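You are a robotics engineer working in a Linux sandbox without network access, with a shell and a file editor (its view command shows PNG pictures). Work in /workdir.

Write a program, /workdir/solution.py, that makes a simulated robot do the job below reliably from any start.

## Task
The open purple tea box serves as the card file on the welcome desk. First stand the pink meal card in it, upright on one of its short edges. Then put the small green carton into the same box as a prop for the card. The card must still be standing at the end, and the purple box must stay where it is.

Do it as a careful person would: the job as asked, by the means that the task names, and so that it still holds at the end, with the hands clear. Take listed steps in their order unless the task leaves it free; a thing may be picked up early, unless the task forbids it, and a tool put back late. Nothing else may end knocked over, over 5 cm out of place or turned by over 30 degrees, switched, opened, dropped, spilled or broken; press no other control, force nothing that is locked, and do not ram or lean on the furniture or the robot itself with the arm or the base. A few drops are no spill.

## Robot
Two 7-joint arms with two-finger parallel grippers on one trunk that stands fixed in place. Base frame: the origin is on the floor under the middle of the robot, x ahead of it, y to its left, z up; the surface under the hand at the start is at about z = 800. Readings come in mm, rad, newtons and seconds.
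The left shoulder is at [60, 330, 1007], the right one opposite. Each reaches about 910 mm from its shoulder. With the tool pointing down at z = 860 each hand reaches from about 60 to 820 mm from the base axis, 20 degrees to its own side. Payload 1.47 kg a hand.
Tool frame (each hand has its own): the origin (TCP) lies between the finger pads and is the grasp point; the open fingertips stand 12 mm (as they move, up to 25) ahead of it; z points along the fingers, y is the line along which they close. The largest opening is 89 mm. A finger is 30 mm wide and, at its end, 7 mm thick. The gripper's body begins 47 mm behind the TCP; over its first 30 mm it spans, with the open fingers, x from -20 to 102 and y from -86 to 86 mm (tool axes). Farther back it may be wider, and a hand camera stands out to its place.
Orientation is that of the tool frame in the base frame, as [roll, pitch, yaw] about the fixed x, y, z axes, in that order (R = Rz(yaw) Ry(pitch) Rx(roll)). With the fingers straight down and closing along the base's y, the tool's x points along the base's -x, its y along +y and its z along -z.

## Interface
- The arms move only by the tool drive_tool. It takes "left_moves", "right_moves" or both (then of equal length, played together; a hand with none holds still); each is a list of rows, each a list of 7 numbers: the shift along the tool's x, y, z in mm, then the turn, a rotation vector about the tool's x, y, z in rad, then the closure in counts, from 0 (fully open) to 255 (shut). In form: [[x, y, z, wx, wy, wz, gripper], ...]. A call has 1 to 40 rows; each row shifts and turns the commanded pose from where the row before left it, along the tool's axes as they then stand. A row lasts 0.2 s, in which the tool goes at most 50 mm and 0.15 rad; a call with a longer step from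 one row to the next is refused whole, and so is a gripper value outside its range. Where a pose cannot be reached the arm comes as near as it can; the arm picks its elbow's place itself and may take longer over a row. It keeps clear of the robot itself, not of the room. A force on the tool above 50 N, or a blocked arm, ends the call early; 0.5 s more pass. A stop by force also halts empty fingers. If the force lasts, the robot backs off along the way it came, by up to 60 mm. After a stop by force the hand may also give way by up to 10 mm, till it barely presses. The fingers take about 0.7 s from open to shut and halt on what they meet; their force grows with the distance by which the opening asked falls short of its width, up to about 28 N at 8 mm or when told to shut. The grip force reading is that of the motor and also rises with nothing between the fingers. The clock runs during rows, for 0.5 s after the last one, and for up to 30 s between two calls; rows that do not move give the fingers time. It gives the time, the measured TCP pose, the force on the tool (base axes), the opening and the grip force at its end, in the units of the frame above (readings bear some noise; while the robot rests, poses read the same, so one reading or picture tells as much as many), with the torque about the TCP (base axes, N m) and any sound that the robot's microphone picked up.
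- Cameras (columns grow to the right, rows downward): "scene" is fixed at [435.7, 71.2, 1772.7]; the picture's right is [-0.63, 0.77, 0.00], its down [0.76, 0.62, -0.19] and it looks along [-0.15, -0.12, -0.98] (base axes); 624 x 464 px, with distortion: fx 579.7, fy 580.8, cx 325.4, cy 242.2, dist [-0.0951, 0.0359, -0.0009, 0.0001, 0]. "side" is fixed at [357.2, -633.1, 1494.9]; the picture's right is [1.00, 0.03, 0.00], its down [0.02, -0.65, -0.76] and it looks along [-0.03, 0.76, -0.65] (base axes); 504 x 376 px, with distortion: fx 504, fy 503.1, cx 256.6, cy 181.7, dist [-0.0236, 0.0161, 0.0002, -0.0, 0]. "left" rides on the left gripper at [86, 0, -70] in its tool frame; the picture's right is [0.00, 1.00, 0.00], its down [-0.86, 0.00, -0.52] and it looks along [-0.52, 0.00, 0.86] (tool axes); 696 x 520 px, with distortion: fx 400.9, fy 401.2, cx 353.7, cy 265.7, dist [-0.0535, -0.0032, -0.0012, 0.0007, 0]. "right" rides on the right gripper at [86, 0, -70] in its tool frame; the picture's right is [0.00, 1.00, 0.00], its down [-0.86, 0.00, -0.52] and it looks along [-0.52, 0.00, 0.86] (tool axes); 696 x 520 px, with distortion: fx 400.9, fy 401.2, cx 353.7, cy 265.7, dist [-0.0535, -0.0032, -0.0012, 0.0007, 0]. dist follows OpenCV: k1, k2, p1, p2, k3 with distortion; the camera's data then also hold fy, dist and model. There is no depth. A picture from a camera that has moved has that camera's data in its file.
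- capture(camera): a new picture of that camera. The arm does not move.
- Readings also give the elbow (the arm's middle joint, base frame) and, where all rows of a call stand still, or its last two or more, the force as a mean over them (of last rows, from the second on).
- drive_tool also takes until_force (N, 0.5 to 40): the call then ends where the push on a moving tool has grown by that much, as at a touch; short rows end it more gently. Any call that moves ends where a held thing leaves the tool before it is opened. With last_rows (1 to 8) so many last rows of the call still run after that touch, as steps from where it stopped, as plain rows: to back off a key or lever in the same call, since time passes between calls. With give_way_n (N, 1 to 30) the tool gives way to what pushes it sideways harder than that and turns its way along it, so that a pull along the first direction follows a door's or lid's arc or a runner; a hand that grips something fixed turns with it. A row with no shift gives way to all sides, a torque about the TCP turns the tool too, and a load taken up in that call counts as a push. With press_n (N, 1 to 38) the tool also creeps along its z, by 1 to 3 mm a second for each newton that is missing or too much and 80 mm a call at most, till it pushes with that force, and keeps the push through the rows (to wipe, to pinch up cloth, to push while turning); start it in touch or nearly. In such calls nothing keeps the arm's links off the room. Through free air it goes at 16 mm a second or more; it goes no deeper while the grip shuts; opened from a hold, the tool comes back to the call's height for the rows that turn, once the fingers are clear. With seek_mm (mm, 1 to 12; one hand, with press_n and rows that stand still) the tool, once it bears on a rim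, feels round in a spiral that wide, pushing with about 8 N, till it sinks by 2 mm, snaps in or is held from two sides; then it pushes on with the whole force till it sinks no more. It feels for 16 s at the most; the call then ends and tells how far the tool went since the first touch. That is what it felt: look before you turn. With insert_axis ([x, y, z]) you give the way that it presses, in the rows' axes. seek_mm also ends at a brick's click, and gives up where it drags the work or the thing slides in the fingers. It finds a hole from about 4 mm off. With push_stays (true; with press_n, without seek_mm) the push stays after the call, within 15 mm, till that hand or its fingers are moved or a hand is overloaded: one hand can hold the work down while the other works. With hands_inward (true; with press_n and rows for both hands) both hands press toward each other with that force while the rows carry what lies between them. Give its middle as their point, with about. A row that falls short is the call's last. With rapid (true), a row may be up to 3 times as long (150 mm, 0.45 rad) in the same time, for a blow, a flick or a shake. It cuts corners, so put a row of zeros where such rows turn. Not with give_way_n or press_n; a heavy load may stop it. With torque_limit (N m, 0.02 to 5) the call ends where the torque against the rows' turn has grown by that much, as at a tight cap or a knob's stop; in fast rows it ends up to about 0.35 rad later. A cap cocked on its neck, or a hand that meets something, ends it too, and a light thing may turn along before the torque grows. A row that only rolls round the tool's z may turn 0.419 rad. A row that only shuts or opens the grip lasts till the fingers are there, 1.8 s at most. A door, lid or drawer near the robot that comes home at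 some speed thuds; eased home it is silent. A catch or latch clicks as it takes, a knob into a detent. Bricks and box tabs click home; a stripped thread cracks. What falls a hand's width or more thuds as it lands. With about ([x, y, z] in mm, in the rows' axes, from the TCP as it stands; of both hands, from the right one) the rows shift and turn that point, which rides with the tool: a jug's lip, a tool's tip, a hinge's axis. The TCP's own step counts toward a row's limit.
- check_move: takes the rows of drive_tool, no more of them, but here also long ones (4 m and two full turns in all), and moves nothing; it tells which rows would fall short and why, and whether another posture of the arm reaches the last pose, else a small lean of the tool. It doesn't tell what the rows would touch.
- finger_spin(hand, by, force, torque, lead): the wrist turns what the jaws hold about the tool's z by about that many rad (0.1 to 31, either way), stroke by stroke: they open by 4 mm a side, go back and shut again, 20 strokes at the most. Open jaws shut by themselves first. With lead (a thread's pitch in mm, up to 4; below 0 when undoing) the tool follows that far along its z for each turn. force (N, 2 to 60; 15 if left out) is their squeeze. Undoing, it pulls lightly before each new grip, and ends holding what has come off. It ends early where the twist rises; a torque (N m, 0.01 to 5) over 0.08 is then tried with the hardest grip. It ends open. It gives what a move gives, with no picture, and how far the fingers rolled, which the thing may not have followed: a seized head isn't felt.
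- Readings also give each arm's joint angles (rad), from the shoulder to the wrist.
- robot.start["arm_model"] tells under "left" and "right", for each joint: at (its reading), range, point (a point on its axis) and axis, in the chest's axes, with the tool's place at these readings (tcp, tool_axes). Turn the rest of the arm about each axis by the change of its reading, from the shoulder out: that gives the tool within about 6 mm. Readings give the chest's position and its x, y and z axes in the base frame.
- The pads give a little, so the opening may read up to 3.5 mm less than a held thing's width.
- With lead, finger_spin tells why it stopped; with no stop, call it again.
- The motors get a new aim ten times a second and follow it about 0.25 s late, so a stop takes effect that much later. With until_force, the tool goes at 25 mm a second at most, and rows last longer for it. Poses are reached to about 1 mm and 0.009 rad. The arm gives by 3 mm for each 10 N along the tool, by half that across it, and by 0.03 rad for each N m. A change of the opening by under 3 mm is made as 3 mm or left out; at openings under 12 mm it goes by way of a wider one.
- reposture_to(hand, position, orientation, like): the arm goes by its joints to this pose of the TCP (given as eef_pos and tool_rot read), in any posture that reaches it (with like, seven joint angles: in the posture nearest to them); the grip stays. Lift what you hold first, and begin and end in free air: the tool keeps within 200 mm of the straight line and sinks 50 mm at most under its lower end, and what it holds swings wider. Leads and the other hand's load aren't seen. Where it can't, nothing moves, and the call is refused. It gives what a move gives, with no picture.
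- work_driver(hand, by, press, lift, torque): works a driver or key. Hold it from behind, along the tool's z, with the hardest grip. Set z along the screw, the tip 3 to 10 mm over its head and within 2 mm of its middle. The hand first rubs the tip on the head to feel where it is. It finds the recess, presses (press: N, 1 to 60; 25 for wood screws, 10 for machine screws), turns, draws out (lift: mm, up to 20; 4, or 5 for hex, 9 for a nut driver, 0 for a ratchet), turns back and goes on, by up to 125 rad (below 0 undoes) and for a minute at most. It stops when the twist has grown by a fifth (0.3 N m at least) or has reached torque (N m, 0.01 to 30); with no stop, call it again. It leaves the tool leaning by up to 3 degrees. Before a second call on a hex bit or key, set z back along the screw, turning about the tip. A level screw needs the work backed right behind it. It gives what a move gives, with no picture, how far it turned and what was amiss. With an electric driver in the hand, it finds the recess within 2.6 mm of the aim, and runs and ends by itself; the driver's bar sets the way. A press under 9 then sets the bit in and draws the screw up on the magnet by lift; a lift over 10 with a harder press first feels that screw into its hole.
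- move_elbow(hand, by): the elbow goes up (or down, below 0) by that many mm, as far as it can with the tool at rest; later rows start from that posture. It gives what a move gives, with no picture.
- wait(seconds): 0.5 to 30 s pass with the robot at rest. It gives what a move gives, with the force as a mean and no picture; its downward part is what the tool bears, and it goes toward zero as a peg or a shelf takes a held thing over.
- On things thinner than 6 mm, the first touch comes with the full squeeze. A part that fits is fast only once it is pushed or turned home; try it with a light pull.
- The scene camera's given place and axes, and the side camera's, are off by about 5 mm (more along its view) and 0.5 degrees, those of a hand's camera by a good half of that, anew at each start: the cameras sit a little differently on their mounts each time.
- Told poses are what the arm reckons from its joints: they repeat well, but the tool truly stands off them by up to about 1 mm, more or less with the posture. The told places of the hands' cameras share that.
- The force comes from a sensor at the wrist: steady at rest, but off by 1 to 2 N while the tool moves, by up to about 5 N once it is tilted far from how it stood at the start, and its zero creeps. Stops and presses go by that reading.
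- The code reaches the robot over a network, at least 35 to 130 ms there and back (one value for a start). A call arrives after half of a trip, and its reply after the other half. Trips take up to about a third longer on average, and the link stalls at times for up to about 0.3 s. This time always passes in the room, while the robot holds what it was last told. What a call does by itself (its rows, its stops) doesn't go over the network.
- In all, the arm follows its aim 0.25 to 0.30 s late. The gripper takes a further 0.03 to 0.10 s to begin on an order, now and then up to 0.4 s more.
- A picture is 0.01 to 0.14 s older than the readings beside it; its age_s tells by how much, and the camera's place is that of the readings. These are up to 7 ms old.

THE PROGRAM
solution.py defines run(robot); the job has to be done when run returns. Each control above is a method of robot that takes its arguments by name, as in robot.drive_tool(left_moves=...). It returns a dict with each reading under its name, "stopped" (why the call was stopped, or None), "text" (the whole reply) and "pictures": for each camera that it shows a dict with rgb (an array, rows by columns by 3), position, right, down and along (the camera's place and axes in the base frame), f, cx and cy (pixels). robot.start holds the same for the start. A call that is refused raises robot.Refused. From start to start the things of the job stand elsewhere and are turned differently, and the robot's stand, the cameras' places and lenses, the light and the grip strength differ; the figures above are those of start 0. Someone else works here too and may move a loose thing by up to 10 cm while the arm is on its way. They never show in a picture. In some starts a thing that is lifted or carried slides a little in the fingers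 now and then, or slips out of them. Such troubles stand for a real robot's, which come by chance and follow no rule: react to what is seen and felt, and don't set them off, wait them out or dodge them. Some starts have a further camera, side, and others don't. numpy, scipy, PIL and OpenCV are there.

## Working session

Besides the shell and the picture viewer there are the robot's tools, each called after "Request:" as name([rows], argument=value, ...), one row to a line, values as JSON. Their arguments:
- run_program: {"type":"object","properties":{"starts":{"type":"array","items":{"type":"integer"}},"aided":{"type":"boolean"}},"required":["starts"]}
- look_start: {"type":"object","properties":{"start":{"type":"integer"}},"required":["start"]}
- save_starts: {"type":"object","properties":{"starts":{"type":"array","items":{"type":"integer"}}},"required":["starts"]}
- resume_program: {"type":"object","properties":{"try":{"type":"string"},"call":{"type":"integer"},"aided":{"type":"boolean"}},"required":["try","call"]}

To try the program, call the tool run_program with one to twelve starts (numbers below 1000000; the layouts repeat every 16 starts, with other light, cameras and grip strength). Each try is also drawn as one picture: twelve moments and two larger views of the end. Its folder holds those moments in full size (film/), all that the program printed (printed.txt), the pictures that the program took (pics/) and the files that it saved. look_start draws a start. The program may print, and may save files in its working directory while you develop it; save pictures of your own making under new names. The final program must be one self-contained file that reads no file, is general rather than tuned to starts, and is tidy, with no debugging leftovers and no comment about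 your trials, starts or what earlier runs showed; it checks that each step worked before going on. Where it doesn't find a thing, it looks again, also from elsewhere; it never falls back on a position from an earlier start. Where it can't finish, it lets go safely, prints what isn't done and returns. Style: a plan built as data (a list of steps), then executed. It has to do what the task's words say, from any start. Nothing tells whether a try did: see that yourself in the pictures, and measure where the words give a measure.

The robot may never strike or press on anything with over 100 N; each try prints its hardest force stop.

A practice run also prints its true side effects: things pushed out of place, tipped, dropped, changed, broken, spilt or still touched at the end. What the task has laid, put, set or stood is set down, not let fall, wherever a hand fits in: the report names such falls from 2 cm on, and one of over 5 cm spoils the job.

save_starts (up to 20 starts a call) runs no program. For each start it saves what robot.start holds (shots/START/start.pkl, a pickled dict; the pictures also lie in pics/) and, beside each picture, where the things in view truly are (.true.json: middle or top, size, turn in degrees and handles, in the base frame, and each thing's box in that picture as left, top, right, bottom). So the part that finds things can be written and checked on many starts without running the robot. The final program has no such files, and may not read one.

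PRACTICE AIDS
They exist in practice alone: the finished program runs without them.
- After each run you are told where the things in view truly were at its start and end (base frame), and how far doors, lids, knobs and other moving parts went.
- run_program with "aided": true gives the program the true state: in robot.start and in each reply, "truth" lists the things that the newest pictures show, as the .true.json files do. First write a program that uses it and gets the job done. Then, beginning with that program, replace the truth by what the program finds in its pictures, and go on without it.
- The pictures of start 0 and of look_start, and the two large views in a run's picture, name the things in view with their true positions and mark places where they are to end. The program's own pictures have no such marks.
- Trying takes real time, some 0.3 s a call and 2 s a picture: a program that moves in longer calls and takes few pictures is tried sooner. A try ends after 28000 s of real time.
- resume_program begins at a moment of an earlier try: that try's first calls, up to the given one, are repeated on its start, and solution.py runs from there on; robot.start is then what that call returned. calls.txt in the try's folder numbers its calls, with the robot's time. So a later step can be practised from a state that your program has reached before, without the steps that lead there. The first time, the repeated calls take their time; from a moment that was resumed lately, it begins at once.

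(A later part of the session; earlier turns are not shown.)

```bash
cd /workdir && cat src/c_hand.py src/z_debug.py; cat t15.py t16.py t17.py res.py
```

```text
# ---------------------------------------------------------------- moving

def fingertip(opening):
    """How far the fingertips stand ahead of the TCP."""
    return 25.4 - 13 * (max(opening - 20, 0) / 69) ** 2


def hand_points(opening):
    """Points on the fingers, their knuckles, the palm and the camera, in the tool's frame."""
    def pair(half):
        return -half, half
    tip = fingertip(opening)
    return np.r_[lattice((-15, 0, 15), pair(opening / 2 + 7), [tip]),
                 lattice((-15, 0, 15), pair(opening / 2 + 14), (tip - 10, tip - 25)),
                 lattice((-15, 0, 15), pair(opening / 2 + 28), [-28]),
                 lattice((-20, 0, 20), np.linspace(*pair(opening / 2 + 42), 9), [-47]),
                 lattice(pair(42), (-35, 0, 35), [-70]),
                 lattice((70, 86, 102), (-18, 0, 18), (-47, -80))]


class Link:
    """Calls the robot and keeps its newest readings."""

    def __init__(self, robot):
        self.robot, self.readings = robot, robot.start

    def call(self, control, **arguments):
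        try:
            reply = getattr(self.robot, control)(**arguments)
        except self.robot.Refused as refusal:
            raise Trouble(f"{control} was refused: {refusal}") from None
        if "left_eef_pos" in reply:
            self.readings = reply
        return reply


class Hand:
    """One arm with its gripper and camera."""

    def __init__(self, link, name):
        self.link, self.name = link, name
        self.side = 1 if name == "left" else -1
        start = link.robot.start
        model = start["arm_model"][name]
        chest = pose(start["chest position"], np.array(start["chest axes"]).T)
        self.model_joints, self.joint_range = np.array(model["at"]), np.array(model["range"])
        self.joint_axes = np.array(model["axis"]) @ chest[:3, :3].T
        self.joint_axes /= np.linalg.norm(self.joint_axes, axis=1, keepdims=True)
        self.joint_points = apply(chest, model["point"])
        self.model_tool = chest @ pose(model["tcp"], np.array(model["tool_axes"]).T)
        self.asked_pose, self.asked_opening = self.pose, MAX_OPENING
        self.camera_error = np.eye(4)
        self.load, self.carrying_height = None, EMPTY_HEIGHT

    def reading(self, name):
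        return np.array(self.link.readings[f"{self.name}_{name}"], float)

    @property
    def pose(self):
        return pose(self.reading("eef_pos"), Rotation.from_euler("xyz", self.reading("tool_rot")).as_matrix())

    @property
    def yaw(self):
        return heading(self.pose) + np.pi

    @property
    def pinches(self):
        """Whether something keeps the fingers from closing as far as asked."""
        return self.reading("width") > self.asked_opening + 1

    @property
    def clear_height(self):
        return EMPTY_HEIGHT if self.load is None else self.carrying_height

    def distance(self, point):
        """How far a point lies from the shoulder, seen from above."""
        return np.linalg.norm((point - self.joint_points[1])[:2])

    def forward(self, joints):
        """The tool's pose and each joint's point and axis at these joint angles."""
        turns = Rotation.from_rotvec(self.joint_axes * (joints - self.model_joints)[:, None]).as_matrix()
        chain, points, axes = np.eye(4), [], []
        for point, axis, rotation in zip(self.joint_points, self.joint_axes, turns):
            points.append(chain[:3, :3] @ point + chain[:3, 3])
            axes.append(chain[:3, :3] @ axis)
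            chain = chain @ pose(point - rotation @ point, rotation)
        return chain @ self.model_tool, np.array(points), np.array(axes)

    def rehearse(self, path, joints=None):
        """Follows a path in thought, by the least joint motion, as the arm does.

        Gives the last joint angles and the ease of the path in rad: the least room to a joint's
        limit or to a stretched arm. It is below zero where the elbow sinks or a pose is missed.
        """
        def least_motion(columns):
            return columns.T @ np.linalg.solve(columns @ columns.T + 1e-3 * np.eye(6), miss)
        joints = self.reading("joint angles") if joints is None else joints
        low, high = self.joint_range.T
        ease = []
        for goal in path:
            free = np.ones(7, bool)
            for _ in range(12):
                tool, points, axes = self.forward(joints)
                miss = np.r_[(goal[:3, 3] - tool[:3, 3]) / 300, rotation_between(tool, goal)]
                if np.linalg.norm(miss) < 3e-3:
                    break
                jacobian = np.vstack([np.cross(axes, tool[:3, 3] - points).T / 300, axes.T])
                wanted = joints + least_motion(jacobian)
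                free &= (low < wanted) & (wanted < high)
                change = least_motion(jacobian * free)
                joints = joints + change * min(1, 0.3 / np.abs(change).max())
            else:
                return joints, -9.0
            room = min(*(joints - low), *(high - joints), joints[3] - 0.45) if free.all() else 0.0
            ease.append(min(max(room, 0.0), (points[3, 2] - points[1, 2] - 40) / 200))
        return joints, min(ease[min(2, len(ease) - 1):])

    def route(self, goal, start=None, joints=None, step=40.0):
        """The path to a goal with its end joints and ease. High up, the wrist may roll the long way round."""
        def option(long_way):
            path = between(start, goal, step, 0.13, long_way)
            return path, *self.rehearse(path, joints)
        start = self.pose if start is None else start
        short = option(False)
        rotation = rotation_between(start, goal)
        high_up = min(start[2, 3], goal[2, 3]) > EMPTY_HEIGHT - 10
        if short[2] < 0.1 and high_up and abs(rotation[2]) > 0.05 + np.linalg.norm(rotation[:2]):
            return max(short, option(True), key=lambda one: one[2])
        return short

    def ease(self, *goals):
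        """The least ease on the way to the first of some poses, by way of the clear height, and through the rest."""
        start, joints, least = raised(self.pose, self.clear_height), None, np.inf
        for goal in (raised(goals[0], self.clear_height), *goals):
            _, joints, ease = self.route(goal, start, joints)
            start, least = goal, min(least, ease)
            if least < 0:
                break
        return least

    def rows(self, path):
        closure = 255 * (1 - self.asked_opening / MAX_OPENING)
        steps = [inverse(a) @ b for a, b in zip([self.asked_pose, *path], path)]
        return [[*map(float, step[:3, 3]), *map(float, rotation_between(np.eye(4), step)),
                 float(np.clip(closure, 0, 255))] for step in steps]

    def reaches(self, path):
        """Asks the robot whether it can follow a path without meeting itself."""
        thinned = path[::-int(np.ceil(len(path) / 40))][::-1]
        reply = self.link.call("check_move", **{f"{self.name}_moves": self.rows(thinned)})
        return "fall short" not in reply["text"]

    def drive(self, path, **options):
        """Plays a path; gives the reason why it was stopped, or None.

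        Rows count from the pose last asked for, which is reckoned here and drawn toward the readings.
        """
        rows, stopped = self.rows(path), None
        while rows and not stopped:
            stopped = self.link.call("drive_tool", **{f"{self.name}_moves": rows[:40]}, **options)["stopped"]
            rows = rows[40:]
        astray = stopped or not close(self.pose, path[-1], 2.5, 0.02)
        self.asked_pose = self.pose if astray else part_way(path[-1], self.pose, 0.25)
        if self.load is not None and not self.pinches:
            lost, self.load = self.load, None
            raise Trouble(f"the {lost.name} has slipped out of the {self.name} hand")
        return stopped

    def move(self, goal, step=40.0):
        """Moves through free air and makes sure that the hand arrives. Down among the things it goes gently."""
        path, _, ease = self.route(goal, step=step)
        if ease < 0 or not self.reaches(path):
            raise OutOfReach(f"the {self.name} hand cannot get to {goal[:3, 3].round()}")
        sinks = goal[2, 3] < min(self.pose[2, 3], self.clear_height) - 4
        stopped = self.drive(path, until_force=10) if sinks else self.drive(path)
        if not stopped and not close(self.pose, goal, 2.5, 0.02):
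            stopped = self.drive(between(self.pose, goal, 10, 0.05))
        if stopped or not close(self.pose, goal, 6, 0.05):
            raise Trouble(f"the {self.name} hand did not arrive: {stopped or 'it fell short'}")

    def settle(self, goal):
        """Takes the posture in which the arm would reach a pose straight from the start, unless it has it already."""
        plain, _ = self.rehearse(between(self.model_tool, goal, 40, 0.13), self.model_joints)
        if np.abs(self.reading("joint angles") - plain).max() > 1 or not close(self.pose, goal, 20, 0.1):
            self.rise(self.clear_height + 50)
            self.link.call("reposture_to", hand=self.name, position=goal[:3, 3].tolist(), like=plain.tolist(),
                           orientation=Rotation.from_matrix(goal[:3, :3]).as_euler("xyz").tolist())
            self.asked_pose = self.pose

    def feel(self, goal, force, step=3.0):
        """Moves gently toward a goal; tells whether something was touched on the way."""
        return bool(self.drive(between(self.pose, goal, step, 0.02), until_force=force))

    def grip(self, opening):
        self.asked_opening = opening
        self.drive([self.asked_pose] * 2)

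    def take(self, thing, openings, carrying_height):
        """Closes the fingers on a thing, by way of these openings."""
        before = self.asked_opening
        for opening in openings:
            self.grip(opening)
        if not self.pinches or self.reading("width") > self.asked_opening + 7:
            self.grip(before)
            raise Trouble(f"the fingers did not get hold of the {thing.name}")
        self.load, self.carrying_height = thing, carrying_height

    def release(self, opening):
        self.load = None
        self.grip(opening)

    def rise(self, height=None, step=25.0):
        goal = raised(self.pose, height or self.clear_height)
        if apart(self.pose, goal)[0] > 4:
            self.move(goal, step)

    def travel(self, goal, opening=MAX_OPENING):
        """Goes to a pose by way of the clear height, where an empty hand takes on the opening."""
        self.rise()
        if self.load is None:
            self.asked_opening = opening
        if goal[2, 3] < self.clear_height - 4:
            self.move(raised(goal, self.clear_height))
        self.move(goal)


# ---- development only
import time as _t, warnings; warnings.simplefilter("ignore",UserWarning)
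np.set_printoptions(precision=1,suppress=True,linewidth=200)
_LOG=[]
def _log(*a): _LOG.append(' '.join(str(x) for x in a)); open('debug.txt','w').write('\n'.join(_LOG)+'\n')
def _p(m):
    return 'None' if m is None else f"{m[:3,3].round(1)} {Rotation.from_matrix(m[:3,:3]).as_euler('xyz',degrees=True).round(1)}"
_N={'card':'meal card','box':'tea box','carton':'stock cube box'}
_S={'n':0,'truth':{}}
_call=Link.call
def _c(self,control,**k):
    _S['n']+=1; r=_call(self,control,**k)
    for t in r.get('truth') or []:
        if 'centre' in t: _S['truth'][t['name']]=t
    if control=='drive_tool':
        h='left' if 'left_moves' in k else 'right'
        _log('   ',_S['n'],h[0],len(k[h+'_moves']),{a:b for a,b in k.items() if 'moves' not in a} or '','t',r['clock'],r[h+'_eef_pos'],'w',r[h+'_width'],'F',r[h+'_ft_force'],'el',round(r[h+'_elbow'][2]),(r['stopped'] or '').replace('the force on the tool changed by as much as was asked','TOUCH').split(';')[0][:160])
    elif control=='check_move':
        if 'fall short' in r['text']: _log('   ',_S['n'],'check',r['text'][:300])
    else: _log('   ',_S['n'],control,k)
    return r
Link.call=_c
def _tr(n):
    t=_S['truth'].get(_N[n]); return '' if t is None else f"TRUE {t['centre']} {t.get('yaw')} tilt {t.get('tilt')}"
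def _wrap(cls,name,show):
    f=getattr(cls,name) if cls else globals()[name]
    def g(*a,**k):
        t=_t.time(); r=f(*a,**k); _log(' ',name,show(r,*a),f'({_t.time()-t:.1f}s)'); return r
    setattr(cls,name,g) if cls else globals().__setitem__(name,g)
_wrap(Job,'locate',lambda r,s,th,*a:f'{th.name} {_p(r)} {_tr(th.name)}')
_wrap(Job,'confirm',lambda r,s,th,*a:f'{th.name} {_p(r)} {_tr(th.name)}')
_wrap(Job,'best_seat',lambda r,s,h,*a:f'{h.name} {np.round(r,1)}')
def _st(s,r):
    if r is None: return 'None'
    f,u=stance(s.places[BOX],r); return f"foot {f} lean {np.degrees(np.arcsin(u[:2]))}"
_wrap(Job,'inspect_box',lambda r,s:f"{_st(s,r)} inside {s.carton_inside} {_tr('card')} carton {_tr('carton')}")
_wrap(None,'free_spot',lambda r,*a:_p(r))
_wrap(Job,'take_carton',lambda r,s,h,e:f'{h.name} {e}')
_wrap(Job,'search',lambda r,s,th:f'{th.name} {r}')
_wrap(Job,'slide_card',lambda r,s,sl:f'{sl.hand.name} {sl.opening} {_p(sl.start)} way {sl.way} swing {sl.swing/DEGREE:.0f} cost {sl.cost:.1f}')
_wrap(None,'card_slip',lambda r,*a:f"{_p(r)} {_tr('card')}")
_wrap(Skin,'slip',lambda r,*a:f"{_p(r)} {_tr('carton')}")
_wrap(None,'find_desk_edge',lambda r,*a:_p(r))
_fit=fit
def fit(views,thing,*a,**k):
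    r=_fit(views,thing,*a,**k)
    if len(views)==1 or len(k.get('reaches',()))==3 or not r.sound and thing is not BOX and not a[1:]: _log('      fit',thing.name,_p(r.place),r.support.tolist(),r.sound)
    return r
def _step(s):
    def act(job):
        _log('STEP',s.name,'call',_S['n'],f'real {_t.time()-_T0:.0f}')
        _STATES[_S['n']]=_dump(job,s.name); _pk.dump(_STATES,open('states.pkl','wb'))
        if _SAB and _SAB[0][0]==s.name: _log('SABOTAGE'); _SAB.pop(0)[1](job)
        try: s.action(job)
        except Trouble as e: _log('TROUBLE',e); raise
    return s._replace(action=act)
_T0=_t.time()
import pickle as _pk
_STATES={}; _SAB=[]
_TH={t.name:t for t in (CARD,BOX,CARTON)}
def _dump(j,name):
    st=j.link.robot.start
    return _pk.dumps(dict(step=name,start={k:st[k] for k in ('arm_model','chest position','chest axes')},cams=j.fixed_cameras,
      hands=[(h.camera_error,h.asked_pose,h.asked_opening,h.load and h.load.name) for h in j.hands],places={t.name:p for t,p in j.places.items()},
      edge=j.edge,home=j.box_home,taker=j.taker and j.taker.name,hold=j.hold,skin=j.skin and j.skin.__dict__,inside=j.carton_inside))
def _resume(blob,call):
    d=_pk.loads(blob); init=Job.__init__; _S['n']=call
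    def new(j,robot):
        robot.start.update(d['start']); robot.start['pictures']={c:None for c in d['cams']}
        if 'left_eef_pos' not in robot.start: robot.start.update({k:v for k,v in robot.wait(seconds=.5).items() if k!='pictures'})
        init(j,robot)
        for h,(e,p,o,l) in zip(j.hands,d['hands']): h.camera_error,h.asked_pose,h.asked_opening,h.load=e,p if close(p,h.pose,4,.03) else h.pose,o,_TH.get(l)
        j.places={_TH[n]:p for n,p in d['places'].items()}; j.edge,j.box_home,j.hold,j.carton_inside=d['edge'],d['home'],d['hold'],d['inside']
        j.taker=d['taker'] and getattr(j,d['taker'])
        if d['skin']: j.skin=Skin.__new__(Skin); j.skin.__dict__=d['skin']
        j.overview=j.look_wide()
        if not any(h.load for h in j.hands) and 'pick up the card'!=d['step']: j.clear_view()
        names=[s.name for s in PLAN]
        for k in range(names.index(d['step'])):
            def skip(job,a=PLAN[k].action,first=[1]):
                if not _S.get('live'): return
                a(job)
            PLAN[k]=PLAN[k]._replace(action=skip)
        k=names.index(d['step']); a=PLAN[k].action
        def go(job): _S['live']=1; a(job)
        PLAN[k]=PLAN[k]._replace(action=go)
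    Job.__init__=new
def _tip(job):
    c=job.locate(CARTON); h=job.use(job.hand_for(c[:3,3])); n=c[:3,1]*np.sign(c[1,1])*-np.sign(c[1,3]-job.places[BOX][1,3])*-1
    yaw=min((heading(c),heading(c)+np.pi),key=lambda y:abs(wrap(y-h.side*np.pi/2)))
    p=pointing_down((*(c[:3,3]-35*n)[:2],DESK+85),yaw); h.travel(p,0); h.drive(between(p,shift(*(50*n))@p,5,.1)); h.rise()
def _drop(thing):
    def f(job):
        h=job.holder(thing); h.asked_opening+=15; h.drive([h.asked_pose]*3) if 0 else None
        h.link.call('drive_tool',**{h.name+'_moves':h.rows([h.asked_pose]*3)}); h.asked_opening-=15
        h.link.call('drive_tool',**{h.name+'_moves':h.rows([h.asked_pose]*3)})
    return f
def _lean(d,along=0):
    def f(job):
        h=job.holder(CARD); b=job.places[BOX]
        s=np.sign((inverse(b)@h.pose)[1,3])
        foot=b@shift(along,s*(33+d),-39)@turn(X,s*10*DEGREE)
        t=max((foot@pointing_down((0,0,CARD_REACH),y) for y in (0,np.pi)),key=lambda t:h.ease(t))
        h.travel(shift(z=10)@t); h.feel(shift(z=-5)@t,2); h.release(80); h.move(h.pose@shift(z=-80),10); raise Trouble('sabotage')
    return f
PLAN=[_step(s) for s in PLAN]
from off import *
import pickle,sys
from t14 import truths
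TH={t.name:t for t in (CARD,BOX,CARTON)}
def state(run,step,k=0):
    S=pickle.load(open(f'runs/{run}/states.pkl','rb'))
    c,d=[(c,pickle.loads(b)) for c,b in S.items() if pickle.loads(b)['step']==step][k]
    d['places']={TH[n]:p for n,p in d['places'].items()}
    return c,d
def hmap(room):
    b=room.gaps<=0
    h=(b*np.arange(1,41)).max(axis=2)
    im=cv2.applyColorMap(np.uint8(h*6.3),cv2.COLORMAP_TURBO)[...,::-1].copy()
    im[h==0]=255
    return im[::-1,::-1]
def sl(room,z):
    k=int(round((z-DESK-3)/6)); g=np.uint8(np.clip(room.gaps[:,:,k]*8,0,255)); im=np.dstack([g,g,g]); im[room.gaps[:,:,k]<=0]=(255,0,0)
    return im[::-1,::-1].copy()
if __name__=='__main__':
  ims=[]
  for run in sys.argv[1:]:
    R=Run(run); c,d=state(run,'bring the card within grasp')
    hand=[k for k in R.C if k<=c and R.C[k] in('left','right')][-3:]; wide=[k for k in R.C if k<10 and R.C[k] in('scene','side')]
    room=Room([R.view(k) for k in hand+wide],d['edge'],d['places'],())
    T=truths(int(run.split('start')[1])%16); p=T['sanitiser pump']['centre']
    for z in (820,875,956):
        im=cv2.resize(sl(room,z),None,fx=3,fy=3,interpolation=cv2.INTER_NEAREST)
        px=lambda x,y:(int((160.5-(y+480)/6)*3),int((111.5-(x-180)/6)*3))
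        if z>900: cv2.line(im,px(p[0]-75,p[1]),px(p[0],p[1]),(0,0,255),1)
        ims.append(im)
    print(run,len(wide),room.gap(np.array([[p[0]-72,p[1],956.]])))
  montage(ims,3,0.9)
from t15 import *
R=Run.__new__(Run); R.P=pc.pics('038_start31'); R.C=caps('038_start31'); R.E=errs('036_start31')
S=pickle.load(open('runs/036_start31/states.pkl','rb')); d=pickle.loads(S[126]); places={TH[n]:p for n,p in d['places'].items()}
class Rb: pass
rb=Rb(); rb.start=pickle.load(open('shots/15/start.pkl','rb')); link=Link(rb); hands=[Hand(link,'left'),Hand(link,'right')]
E=lambda p,a:pose(p,Rotation.from_euler('xyz',a,degrees=True).as_matrix())
ims=[]
for card,vs in ((E([525.5,73.8,836.6],[.1,35.8,-93.3]),(140,148,151,152,153)),(E([525.5,73.8,836.6],[.1,35.8,-93.3]),(140,148,151,133,134))):
    places[CARD]=card
    room=Room([R.view(k) for k in vs],d['edge'],places,(BOX,CARTON))
    P=SlidePlanner(room,d['edge'],hands,hands[0],[])
    for c,s in P.options(card):
        if s.hand is hands[0]:
            g=min(room.gap(apply(p,hand_points(25))) for p in between(s.start,s.end,10,1))
            print(round(c,1),s.start[:3,3],round(np.degrees(wrap(heading(s.start)+np.pi))),s.way,'hand gap',round(g),[round(h.ease(s.start,s.end),2) for h in hands])
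    print()
    ims+=[cv2.resize(sl(room,z),None,fx=3,fy=3,interpolation=cv2.INTER_NEAREST) for z in (820,875,930)]
montage(ims,3,.9)
from t15 import *
from multiprocessing import Pool
def one(run):
    R=Run(run); c,d=state(run,'bring the card within grasp'); s=int(run.split('start')[1])%16
    hand=[k for k in R.C if k<=c and R.C[k] in('left','right')][-3:]; wide=[k for k in R.C if k<10 and R.C[k] in('scene','side')]
    room=Room([R.view(k) for k in hand+wide],d['edge'],d['places'],(BOX,CARTON))
    class Rb: pass
    rb=Rb(); rb.start=pickle.load(open(f'shots/{s}/start.pkl','rb')); link=Link(rb); hands=[Hand(link,'left'),Hand(link,'right')]
    P=SlidePlanner(room,d['edge'],hands,hands[0],[]); rng=np.random.default_rng(s); out=[]
    box=d['places'][BOX][:3,3]; a=apply(d['edge'],(150,190,0))
    while len(out)<14:
        p=a+(box-a)*rng.uniform(0,1); r=rng.uniform(30,140); t=rng.uniform(0,6.3); p=p+r*np.array([np.cos(t),np.sin(t),0]); p[2]=801
        card=level(p,rng.uniform(0,3.2))
        if room.gap(apply(card,P.FACE))<2 or apply(inverse(d['edge']),p)[0]<10: continue
        t=time.time(); cost=P.cost(card); out.append(f'({p[0]:.0f},{p[1]:.0f}):{cost:.0f}'); T=time.time()-t
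    return f"{run} box {box[:2]} {T:.1f}s "+' '.join(out)
if __name__=='__main__':
    with Pool(4) as p:
        for r in p.imap(one,sys.argv[1:]): print(r)
"""python res.py RUN CALL ["step name:sabotage" ...]  -> solution.py that resumes there"""
import sys,pickle,os
run,call=sys.argv[1],int(sys.argv[2]); S=pickle.load(open(f'runs/{run}/states.pkl','rb'))
if call not in S: print({c:pickle.loads(b)['step'] for c,b in S.items()}); sys.exit()
os.system('./build.sh')
with open('solution.py','a') as f:
    f.write(f'_resume({S[call]!r},{call})\n')
    for a in sys.argv[3:]: n,s=a.split(':'); f.write(f'_SAB.append(({n!r},{s}))\n')
```

```bash
cd /workdir && cat src/b_vision.py; cat off.py; cat lg.sh sm.py mv.py
```

```text
# ---------------------------------------------------------------- seeing

def sample(image, pixels):
    """The image's values at these pixels, and zero outside it."""
    flat = np.float32(pixels).reshape(-1, 1, 2)
    parts = np.split(flat, range(30000, len(flat), 30000))
    values = np.concatenate([cv2.remap(image, part, None, cv2.INTER_LINEAR) for part in parts])
    return values.reshape(pixels.shape[:-1] + image.shape[2:])


def square(side):
    return np.ones((side, side), np.uint8)


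class View:
    """A picture with its camera, and masks of the colours that matter in it."""

    def __init__(self, picture, error=np.eye(4)):
        axes = np.column_stack([picture[name] for name in ("right", "down", "along")])
        self.camera = pose(picture["position"], axes) @ error
        self.focal = np.array([picture["f"], picture.get("fy", picture["f"])])
        self.middle = np.array([picture["cx"], picture["cy"]])
        self.dist = np.array(picture.get("dist", np.zeros(5)), float)
        self.rgb = cv2.GaussianBlur(np.float32(picture["rgb"]), (0, 0), 0.7)
        brightness = np.log(self.rgb.mean(axis=-1) + 6)
        self.detail = cv2.GaussianBlur(brightness, (0, 0), 1.2) - cv2.GaussianBlur(brightness, (0, 0), 3.5)
        logs = np.log(cv2.GaussianBlur(self.rgb, (0, 0), 0.8) + 6)
        red, blue, light = logs[..., 0] - logs[..., 1], logs[..., 2] - logs[..., 1], logs.mean(axis=-1)
        pink = (red > 0.22) & (blue > -0.06) & (red + blue > 0.3) & (blue < 0.7 * red) & (light > 3.3)
        desk_red, desk_blue, desk_light = self.desk_colour(np.dstack([red, blue, light]))
        tint, lighter = (red + 1j * blue) / (desk_red + 1j * desk_blue), light - desk_light
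        wood = (tint.real > 0.62) & (tint.real < 1.6) & (np.abs(tint.imag) < 0.18) & (np.abs(lighter + 0.1) < 0.7)
        self.colours = {
            "pink": cv2.morphologyEx(np.uint8(pink), cv2.MORPH_OPEN, square(5)),
            "purple": np.uint8((red > 0.25) & (blue > 0.3) & (blue > 0.7 * red)),
            "green": np.uint8((red < -0.06) & (blue < -0.12) & (red + blue < -0.3) & (light > 2.6)),
            "white": np.uint8((np.abs(red - 0.07) < 0.15) & (np.abs(blue + 0.07) < 0.17) & (lighter > 0.8)),
            "wood": cv2.medianBlur(np.uint8(wood), 5),
        }

    def desk_colour(self, channels):
        """The redness, blueness and lightness that prevail on the desk; a black that nothing has if it is not seen."""
        usual = sample(channels, self.project(lattice(np.arange(300, 700, 10), np.arange(-400, 400, 10), [DESK])))
        usual = usual[(usual[:, 0] > 0.15) & (usual[:, 1] < -0.1)]
        return np.median(usual, axis=0) if len(usual) >= 30 else (1.0, -1.0, 0.0)

    def corrected(self, error):
        twin = copy.copy(self)
        twin.camera = self.camera @ error
        return twin

    def project(self, points, error=np.eye(4)):
        local = apply(inverse(self.camera @ error), points)
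        x, y = np.moveaxis(local[..., :2] / np.maximum(local[..., 2:], 1e-3), -1, 0)
        k1, k2, p1, p2, k3 = self.dist
        r2 = np.minimum(x * x + y * y, 2.0)
        gain = 1 + r2 * (k1 + r2 * (k2 + r2 * k3))
        bent = np.stack([x * gain + 2 * p1 * x * y + p2 * (r2 + 2 * x * x),
                         y * gain + 2 * p2 * x * y + p1 * (r2 + 2 * y * y)], axis=-1)
        return np.clip(bent * self.focal + self.middle, -5000, 5000)

    def on_level(self, pixels, height):
        """Where the rays through these pixels meet a level plane."""
        bent = ((np.asarray(pixels, float) - self.middle) / self.focal).reshape(-1, 1, 2)
        straight = cv2.undistortPoints(bent, np.eye(3), self.dist).reshape(-1, 2)
        rays = np.c_[straight, np.ones(len(straight))] @ self.camera[:3, :3].T
        return self.camera[:3, 3] + rays * (height - self.camera[2, 3]) / np.minimum(rays[:, 2:], -1e-3)

    def shows(self, colour, points):
        return sample(self.colours[colour], self.project(points)) > 0


def outline(thing, eye):
    """Points on the edges that bound a thing as seen from eye, and their edges' directions."""
    half, found = np.array(thing.outline) / 2, []
    for along, a, b in ((0, 1, 2), (1, 0, 2), (2, 0, 1)):
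        for side_a, side_b in itertools.product((-1, 1), repeat=2):
            sees_a, sees_b = side_a * eye[a] > half[a], side_b * eye[b] > half[b]
            if sees_a != sees_b:
                for run in np.arange(4 - half[along], half[along] - 3.9, EDGE_STEP):
                    point = np.zeros(3)
                    point[[along, a, b]] = run, side_a * half[a], side_b * half[b]
                    found.append((point, np.eye(3)[along]))
    return np.array(found).transpose(1, 0, 2)


def rim():
    """Points on the box's rim, and its directions there."""
    sides = lattice(np.arange(-54, 55, EDGE_STEP), RIM_Y, [RIM_Z])
    ends = lattice(RIM_X, np.arange(-16, 21, EDGE_STEP), [RIM_Z])
    return np.r_[sides, ends], np.array([X] * len(sides) + [Y] * len(ends))


def match_edges(view, thing, place, reach, above):
    """Looks across those of a thing's edges that lie above a height, up to reach pixels off, for where they show.

    The box shows by its rim, a thin bright line; the others by where their colour, or the carton's label, ends.
    Gives the edge points that were found, their directions, and the normals and pixels in the picture.
    """
    points, directions = rim() if thing is BOX else outline(thing, apply(inverse(place), view.camera[:3, 3]))
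    spots = view.project(apply(place, points))
    tangents = view.project(apply(place, points + directions)) - spots
    normals = tangents[:, ::-1] * (1, -1) / (np.linalg.norm(tangents, axis=1, keepdims=True) + 1e-9)
    normals *= np.sign(np.sum((spots - spots.mean(axis=0)) * normals, axis=1))[:, None]
    lines = spots[:, None] + np.arange(-reach - 5, reach + 5.1, 0.5)[:, None] * normals[:, None]

    def ahead(values, pixels):
        return np.roll(values, -int(2 * pixels), axis=1)
    rgb = sample(view.rgb, lines)
    inside = sample(np.ones_like(view.colours["wood"]), lines) > 0
    if thing is BOX:
        light = np.log(rgb.mean(axis=-1) + 6)
        strength = (light - np.maximum(ahead(light, 3.5), ahead(light, -3.5))) / 0.1
    else:
        own = sample(view.colours[thing.colour] | view.colours["white"] * (thing is CARTON), lines) > 0
        change = np.linalg.norm(ahead(rgb, 1) - ahead(rgb, -1), axis=-1)
        strength = change / 8 * ((ahead(own, -3) | ahead(own, -5)) & ~ahead(own, 4))
    strength = strength * (ahead(inside, 4) & ahead(inside, -4))
    rows, best = np.arange(len(lines)), 10 + np.argmax(strength[:, 10:-10], axis=1)
    before, peak, after = (strength[rows, best + step] for step in (-1, 0, 1))
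    part = np.clip((after - before) / np.maximum(4 * peak - 2 * before - 2 * after, 1e-6), -0.5, 0.5)
    pixels = lines[rows, best] + 0.5 * part[:, None] * normals
    found = (peak > 1) & (peak >= before) & (peak >= after) & (apply(place, points)[:, 2] > above)
    return points[found], directions[found], normals[found], pixels[found]


class Fit(NamedTuple):
    place: np.ndarray
    camera_error: np.ndarray
    support: np.ndarray  # mm of well-matched edge, by view and by the thing's axis that it runs along

    @property
    def sound(self):
        """Every view backs the fit, and edges of two directions pin it down."""
        return self.support.sum(axis=1).min() >= 60 and np.sort(self.support.sum(axis=0))[1] >= 9


def fit(views, thing, place, freedom=None, camera_freedom=np.zeros(6), reaches=(14, 8, 5, 3), above=0.0):
    """Fits a thing's pose to its edges and, where that is left free, the views' common camera error.

    A freedom holds the expected errors of a pose along and about its own axes.
    Without one the thing may slide and turn on the desk.
    """
    up = np.abs(place[2, :3]).round()
    spread = np.r_[np.r_[10 * (1 - up), 0.15 * up] if freedom is None else freedom, camera_freedom]
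    free = spread > 0

    def unpack(guess):
        twelve = np.zeros(12)
        twelve[free] = guess * spread[free]
        return place @ nudge(twelve[:6]), nudge(twelve[6:])

    def misses(guess):
        trial, error = unpack(guess)
        return [np.sum((view.project(apply(trial, points), error) - pixels) * normals, axis=1)
                for view, (points, _, normals, pixels) in zip(views, matches)]

    def costs(guess):
        miss = np.concatenate(misses(guess)) / slack
        return np.r_[0.5 * slack * np.sign(miss) * np.sqrt(np.log1p(miss ** 2)), guess]

    guess = np.zeros(free.sum())
    for reach in reaches:
        trial, error = unpack(guess)
        matches = [match_edges(view.corrected(error), thing, trial, reach, above) for view in views]
        slack = max(reach / 4, 0.7 if thing is CARD else 2.0)
        guess = least_squares(costs, guess, max_nfev=20).x
    support = [EDGE_STEP * match[1][np.abs(miss) < 1 + 0.7 * slack].sum(axis=0)
               for match, miss in zip(matches, misses(guess))]
    return Fit(*unpack(guess), np.array(support))


def best_fit(fits):
    """The pose of the best backed of some fits, or None if none is sound."""
    sound = [one for one in fits if one.sound]
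    return max(sound, key=lambda one: one.support.sum()).place if sound else None


def patch(view, thing):
    """The hull of the largest patch of a thing's colour over the desk, or None. The carton's takes in its label."""
    def joined(mask):
        return cv2.connectedComponents(cv2.morphologyEx(mask, cv2.MORPH_CLOSE, square(gap)))[1]

    def hull(mask):
        return np.float32(cv2.convexHull(cv2.findNonZero(np.uint8(mask))).reshape(-1, 2))
    own = view.colours[thing.colour]
    gap = int(10 * view.focal[0] / (view.camera[2, 3] - DESK)) | 1
    labels = joined(own)
    areas = np.bincount(labels[own > 0], minlength=1)
    for label in np.argsort(-areas)[:4]:
        if areas[label] > 40:
            spots = view.on_level(hull(labels == label), DESK + thing.size[2] / 2)[:, :2]
            x, y = spots.mean(axis=0)
            if 200 < x < 800 and abs(y) < 600 and max(cv2.minAreaRect(np.float32(spots))[1]) > 45:
                label_too = view.colours["white"] * (thing is CARTON) & cv2.dilate(own, square(3 * gap))
                wholes = joined(own | label_too)
                return hull(wholes == wholes[labels == label].max())
    return None


def whereabouts(view, thing):
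    """Roughly where a thing is, by its colour alone, or None."""
    hull = patch(view, thing)
    if hull is None:
        return None
    return view.on_level(cv2.minAreaRect(hull)[0], DESK + thing.size[2] / 2)[0]


def likeness(view, hull, thing, place, hidden=0.0):
    """How well a thing at this place would cover a patch: their overlap over their union.

    Of what the thing covers beyond the patch, a share may be put down to its being hidden.
    """
    points = corners(thing.outline)
    if thing is BOX:
        facing = apply(inverse(place), view.camera[:3, 3])[:2] / points[:, :2]
        points = points[(facing >= min(1, facing.max())).any(axis=1)]
    shape = cv2.convexHull(np.float32(view.project(apply(place, points))))
    common = cv2.intersectConvexConvex(shape, hull)[0]
    return common / (cv2.contourArea(hull) + (1 - hidden) * (cv2.contourArea(shape) - common) + 1e-6)


def descend(cost, guess, step, tolerance):
    """The least cost near a guess, and where it lies."""
    simplex = guess + step * np.eye(len(guess) + 1, len(guess))
    best = minimize(cost, guess, method="Nelder-Mead",
                    options={"initial_simplex": simplex, "xatol": tolerance, "fatol": 0.002})
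    return best.fun, best.x


def leans(card):
    return abs(card[2, 2]) < np.cos(3 * DEGREE)


def stands(card):
    return abs(card[2, 0]) > np.sin(42 * DEGREE)


def leaning_cards(views, hulls, middle):
    """Likely poses of a card that touches the desk and leans on something."""
    def leaning(change):
        place = turn(Z, change[2]) @ turn(Y, change[3]) @ turn(Z, change[4])
        return shift(*middle[:2] + 60 * change[:2], DESK + np.abs(place[2, :3]) @ CARD.size / 2) @ place

    def unlikeness(change):
        return -np.mean([likeness(view, hull, CARD, leaning(change), 0.7) for view, hull in zip(views, hulls)])
    starts = lattice(np.arange(8) * np.pi / 4, (0.5, 1.2), (0, 0.7, np.pi / 2, -0.7))
    guesses = sorted((descend(unlikeness, np.r_[0, 0, start], 0.3, 0.02) for start in starts), key=lambda one: one[0])
    return [leaning(change) for _, change in guesses[:12]]


def find_resting(views, thing):
    """The pose of a thing that rests on the desk, found with no first guess, or None."""
    hulls = [patch(view, thing) for view in views]
    if any(hull is None for hull in hulls):
        return None
    middle = np.mean([whereabouts(view, thing) for view in views], axis=0)
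    faces = [np.eye(4)] + [turn(X, np.pi / 2), turn(Y, np.pi / 2)] * (thing is CARTON)
    guesses = []
    for face, yaw in itertools.product(faces, np.arange(6) * np.pi / 6):
        def resting(change):
            height = DESK + np.abs(face[2, :3]) @ thing.size / 2
            return level((*middle[:2] + 20 * change[:2], height), yaw + 0.3 * change[2]) @ face

        def unlikeness(change):
            return -np.mean([likeness(view, hull, thing, resting(change)) for view, hull in zip(views, hulls)])
        cost, change = descend(unlikeness, np.zeros(3), 1.0, 0.03)
        guesses.append((cost, resting(change)))
    place = min(guesses, key=lambda guess: guess[0])[1]
    starts = lattice((0,), (0, -6, 6), (0, -0.15, 0.15, -0.3, 0.3)) if thing is BOX else [(0, 0, 0)]
    fits = [fit(views, thing, place @ level((x, y, 0), swing)) for x, y, swing in starts]
    if thing is CARD and len(views) > 1 and fits[0].support.sum(axis=1).min() < 250:
        loose = [fit(views, CARD, guess, (4, 4, 4, 0.06, 0.06, 0.06)) for guess in leaning_cards(views, hulls, middle)]
        fits += [one for one in loose if leans(one.place) and one.support.sum() > 1.2 * fits[0].support.sum()]
    return best_fit(fits)


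def right_way_round(view, box):
    """Of the two box poses that share a rim, the one whose leaning wall shows from straight above."""
    other = box @ shift(sum(RIM_X), sum(RIM_Y)) @ turn(Z, np.pi)
    strip = lattice(np.arange(-40, 41, 4), RIM_Y[0] - np.arange(1.5, 6), [RIM_Z])
    return max((box, other), key=lambda place: view.shows("purple", apply(place, strip)).mean())


def stance(box, card):
    """A standing card's foot and its upward direction, in the box's frame."""
    local = inverse(box) @ card
    up = local[:3, 0] * np.sign(local[2, 0])
    return local[:3, 3] - up * CARD.size[0] / 2, up


def standing_cards(box):
    """Poses in which a card may stand in the box, leaning on a long wall."""
    upright = pose((0, 0, CARD.size[0] / 2), np.column_stack([Z, X, Y]))
    for along, aside, lean in lattice(np.arange(-21, 22, 3), np.arange(-30, 25, 3), (1, -1)):
        slope = np.arctan2(SIDE_WALL - 1 - aside, BRIM - FLOOR)
        yield box @ shift(along, lean * aside, FLOOR) @ turn(X, -lean * slope) @ upright


def find_standing_card(views, box):
    """The pose of the card if it stands in the box, else None. Only its part above the brim counts."""
    heights, widths = np.arange(22, 62, 3), np.arange(-35, 36, 5)
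    face, around = lattice(heights, widths, [0]), np.r_[lattice(heights, (-42, 42), [0]), lattice([68], widths, [0])]

    def pinkness(card, points):
        return np.mean([view.shows("pink", apply(card, points)) for view in views])
    guesses = sorted(standing_cards(box), key=lambda card: pinkness(card, around) - pinkness(card, face))[:3]
    facing = [view for view in views if abs(apply(inverse(guesses[0]), view.camera[:3, 3])[2]) > 30] or views
    freedom, brim = (1, 8, 2, 0.06, 0.08, 0.015), box[2, 3] + BRIM
    fits = [fit(facing, CARD, guess, freedom, reaches=(12, 7, 3), above=brim + 4) for guess in guesses]
    return best_fit(one for one in fits if pinkness(one.place, face) > 0.4)


def find_desk_edge(view):
    """The desk's front edge as a pose, x pointing across the desk, from a view toward the robot; or None."""
    xs, ys = np.arange(150, 450, 0.5), view.camera[1, 3] + np.arange(-200, 201, 4)
    grid = lattice(xs, ys, [DESK]).reshape(len(xs), len(ys), 3)
    pixels = view.project(grid)
    wood, rgb = sample(view.colours["wood"], pixels) > 0, sample(view.rgb, pixels)
    found = []
    for column, y in enumerate(ys):
        runs = np.flatnonzero(np.convolve(wood[:, column], np.ones(30), "valid") == 30)
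        if len(runs) and runs[0] > 12 and rgb[runs[0] - 12, column].any():
            near = np.arange(runs[0] - 8, runs[0] + 7)
            change = np.linalg.norm(rgb[near + 1, column] - rgb[near - 1, column], axis=-1)
            if change.max() > 10:
                found.append((y, xs[near[np.argmax(change)]]))
    if len(found) < 20:
        return None
    y, x = np.array(found).T
    lines = [(slope, offset) for slope in np.arange(-0.1, 0.101, 0.01) for offset in np.unique((x - slope * y).round())]
    agree = max((np.abs(x - slope * y - offset) < 2 for slope, offset in lines), key=np.sum)
    if agree.sum() < 20:
        return None
    slope, offset = np.polyfit(y[agree], x[agree], 1)
    return level((offset, 0, DESK), -np.arctan(slope))


def swivel(angle, forward=0.0, down=0.0):
    """How a held thing has slipped between the pads, in the tool's frame."""
    pads = shift(z=15)
    return shift(forward, 0, down) @ pads @ turn(Y, angle) @ inverse(pads)


def card_slip(view, tool):
    """How the held card has swivelled, or None if it is not there.

    Its own hand's camera sees it edge on, as a thin line that ends at the corner of its foot.
    """
    magenta = view.rgb @ np.float32((1, -2, 1))
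    around_corner = lattice([CARD.size[1] / 2], np.arange(-4.5, 4.6, 0.5), CARD_REACH + np.arange(-19.5, 20))
    scores = {}
    for angle in np.arange(-25, 25, 0.25) * DEGREE:
        values = sample(magenta, view.project(apply(tool @ swivel(angle), around_corner))).reshape(-1, 40)
        line = values[4:-4] - (values[:-8] + values[8:]) / 2
        scores[angle] = line[:, :20].mean(axis=1).max() - 2 * line[:, 20:].mean(axis=1).max()
    angle = max(scores, key=scores.get)
    return swivel(angle) if scores[angle] > 6 else None


class Skin:
    """The look of the held carton's top and near end, by which it is followed between the fingers."""

    def __init__(self, view, tool, length, height):
        top, end = fingertip(0) - CARTON_DEPTH + 1, 15 - 1.5
        across = np.arange(-7, 7.1, 1)
        self.faces = [lattice(np.arange(end - 3, end - length + 10, -1), across, [top]),
                      lattice([end], across, np.arange(top + 3, top + height - 6, 1))]
        self.height, self.looks = height, self.read(view, tool, np.eye(4))

    def read(self, view, tool, slip):
        looks = [sample(view.detail, view.project(apply(tool @ slip, face))) for face in self.faces]
        return [(look - look.mean()) / (np.linalg.norm(look - look.mean()) + 1e-6) for look in looks]

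    def slip(self, view, tool):
        """How the carton has slipped since it was gripped, or None if it is not there."""
        def unlikeness(change):
            looks = self.read(view, tool, swivel(change[0] * DEGREE, *change[1:]))
            return 0.01 * np.linalg.norm(change) - np.mean([now @ before for now, before in zip(looks, self.looks)])
        guess = np.zeros(3)
        if unlikeness(guess) > -0.8:
            guess = min(lattice(np.arange(-25, 26), (-4, 0, 4), np.arange(-4, 13)), key=unlikeness)
        cost, change = descend(unlikeness, guess, 0.5, 0.1)
        return swivel(change[0] * DEGREE, *change[1:]) if cost < -0.5 else None
"""offline helpers on a run's pictures"""
import re,json,pc,geo,time,numpy as np,cv2
exec(''.join(open(f'src/{n}.py').read() for n in ('a_head','b_vision','c_hand','d_plan')))
np.set_printoptions(precision=1,suppress=True,linewidth=200)
def caps(run):
    return {int(m[1]):m[2] for m in re.finditer(r"^\s+(\d+) capture \{'camera': '(\w+)'\}",open(f'runs/{run}/debug.txt').read(),re.M)}
def errs(run):
    D=open(f'runs/{run}/debug.txt').read(); P=pc.pics(run); C=caps(run)
    steps=[(m[1],int(m[2])) for m in re.finditer(r'STEP (.*) call (\d+)',D)]; E={}
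    for (n,a),(_,b) in zip(steps,steps[1:]):
        for h in('left','right'):
            if n==f'calibrate the {h} camera':
                vs=[View(geo.loadpic(P[c])) for c in C if a<c<=b and C[c]==h][-3:]
                pl=find_resting(vs[-1:],CARD)
                E[h]=fit(vs,CARD,pl,camera_freedom=(3,3,3,.006,.006,.006),reaches=(25,14,8,5,3)).camera_error
    return E
class Run:
    def __init__(s,run): s.P=pc.pics(run); s.C=caps(run); s.E=errs(run)
    def view(s,c): return View(geo.loadpic(s.P[c]),s.E.get(s.C[c],np.eye(4)))
    def true(s,c):
        import os
        f=s.P[c]+'.true.json'
        return json.load(open(f)) if os.path.exists(f) else None
def montage(ims,n,f,path='pics/m.png'):
    ims=[cv2.resize(i,None,fx=f,fy=f,interpolation=cv2.INTER_AREA) for i in ims]
    h=max(i.shape[0] for i in ims); w=max(i.shape[1] for i in ims)
    ims=[np.pad(i,((0,h-i.shape[0]),(0,w-i.shape[1]),(0,0))) for i in ims]
    while len(ims)%n: ims.append(ims[0]*0)
    geo.save(path,np.vstack([np.hstack(ims[i:i+n]) for i in range(0,len(ims),n)]))
def pr(m): return 'None' if m is None else f"{m[:3,3].round(1)} {Rotation.from_matrix(m[:3,:3]).as_euler('xyz',degrees=True).round(1)}"
def draw(v,thing,place,reach=5,true=None,crop=None):
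    im=geo.gam(np.uint8(v.rgb),.7).copy()
    pts,d,n,px=match_edges(v,thing,place,reach,0)
    if true is not None:
        for p in v.project(apply(true,rim()[0] if thing is BOX else outline(thing,apply(inverse(true),v.camera[:3,3]))[0])): cv2.circle(im,tuple(np.int32(p.round())),0,(0,255,255),-1)
    for p in px: cv2.circle(im,tuple(np.int32(p.round())),1,(255,255,0),-1)
    return im
#!/bin/sh
# usage: lg.sh run from-pattern [lines]
grep -v capture runs/$1/debug.txt | awk -v p="$2" '$0~p{f=1} f' | sed 's/stopped in row/row/; s/(left hand)//; s/(right hand)//; s/{.until_force.: /{u/; s/{.press_n.: /{p/' | cut -c1-${4:-200} | head -${3:-80}
"""compact summary of runs: python sm.py 027"""
import sys,glob,re,numpy as np
def nums(s): return [float(x) for x in re.findall(r'-?\d+\.?\d*',s)]
for d in sorted(glob.glob(f'runs/{sys.argv[1]}*')):
    L=open(d+'/debug.txt').read().split('\n'); out=[]
    for l in L:
        l=l.strip()
        if l.startswith('slide_card'):
            m=re.match(r'slide_card (\w+) (\S+) .*way (\[.*?\]) swing (\S+) cost (\S+)',l); out.append(f'[{m[1][0]} {np.hypot(*nums(m[3])[:2]):.0f}mm {m[4]}d c{m[5]}]')
        elif l.startswith('locate card'):
            n=nums(l); out.append(f'({n[0]:.0f},{n[1]:.0f},{(n[5]+90)%180-90:.0f})')
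        elif l.startswith('card_slip'): out.append('cslip '+(str(nums(l)[4]) if 'None' not in l[:15] else 'None'))
        elif l.startswith('slip'): n=nums(l); out.append('slip '+(f'{n[2]},{n[4]}' if 'None' not in l[:10] else 'None'))
        elif l.startswith('inspect_box'):
            n=nums(l); out.append('\n   insp '+(f'{n[0]:.0f},{n[1]:.0f},{n[4]:.0f}' if 'foot' in l else 'None')+(' in' if 'inside True' in l else ''))
        elif l.startswith('take_carton'): out.append(l[:19])
        elif l.startswith('TROUBLE') or l.startswith('SAB'): out.append('\n   '+l)
        elif re.match(r'\d+ [lr] ',l) and 'stopped' in l and 'TOUCH' not in l: out.append('<'+l.split()[0]+' '+l[l.index('stopped'):][:90]+'>')
    print(d[5:],' '.join(out))
"""python mv.py RUN scale cols call call ..."""
from off import *
import sys
P=pc.pics(sys.argv[1]); montage([geo.gam(geo.loadpic(P[int(c)])['rgb'],.75) for c in sys.argv[4:]],int(sys.argv[3]),float(sys.argv[2]))
```

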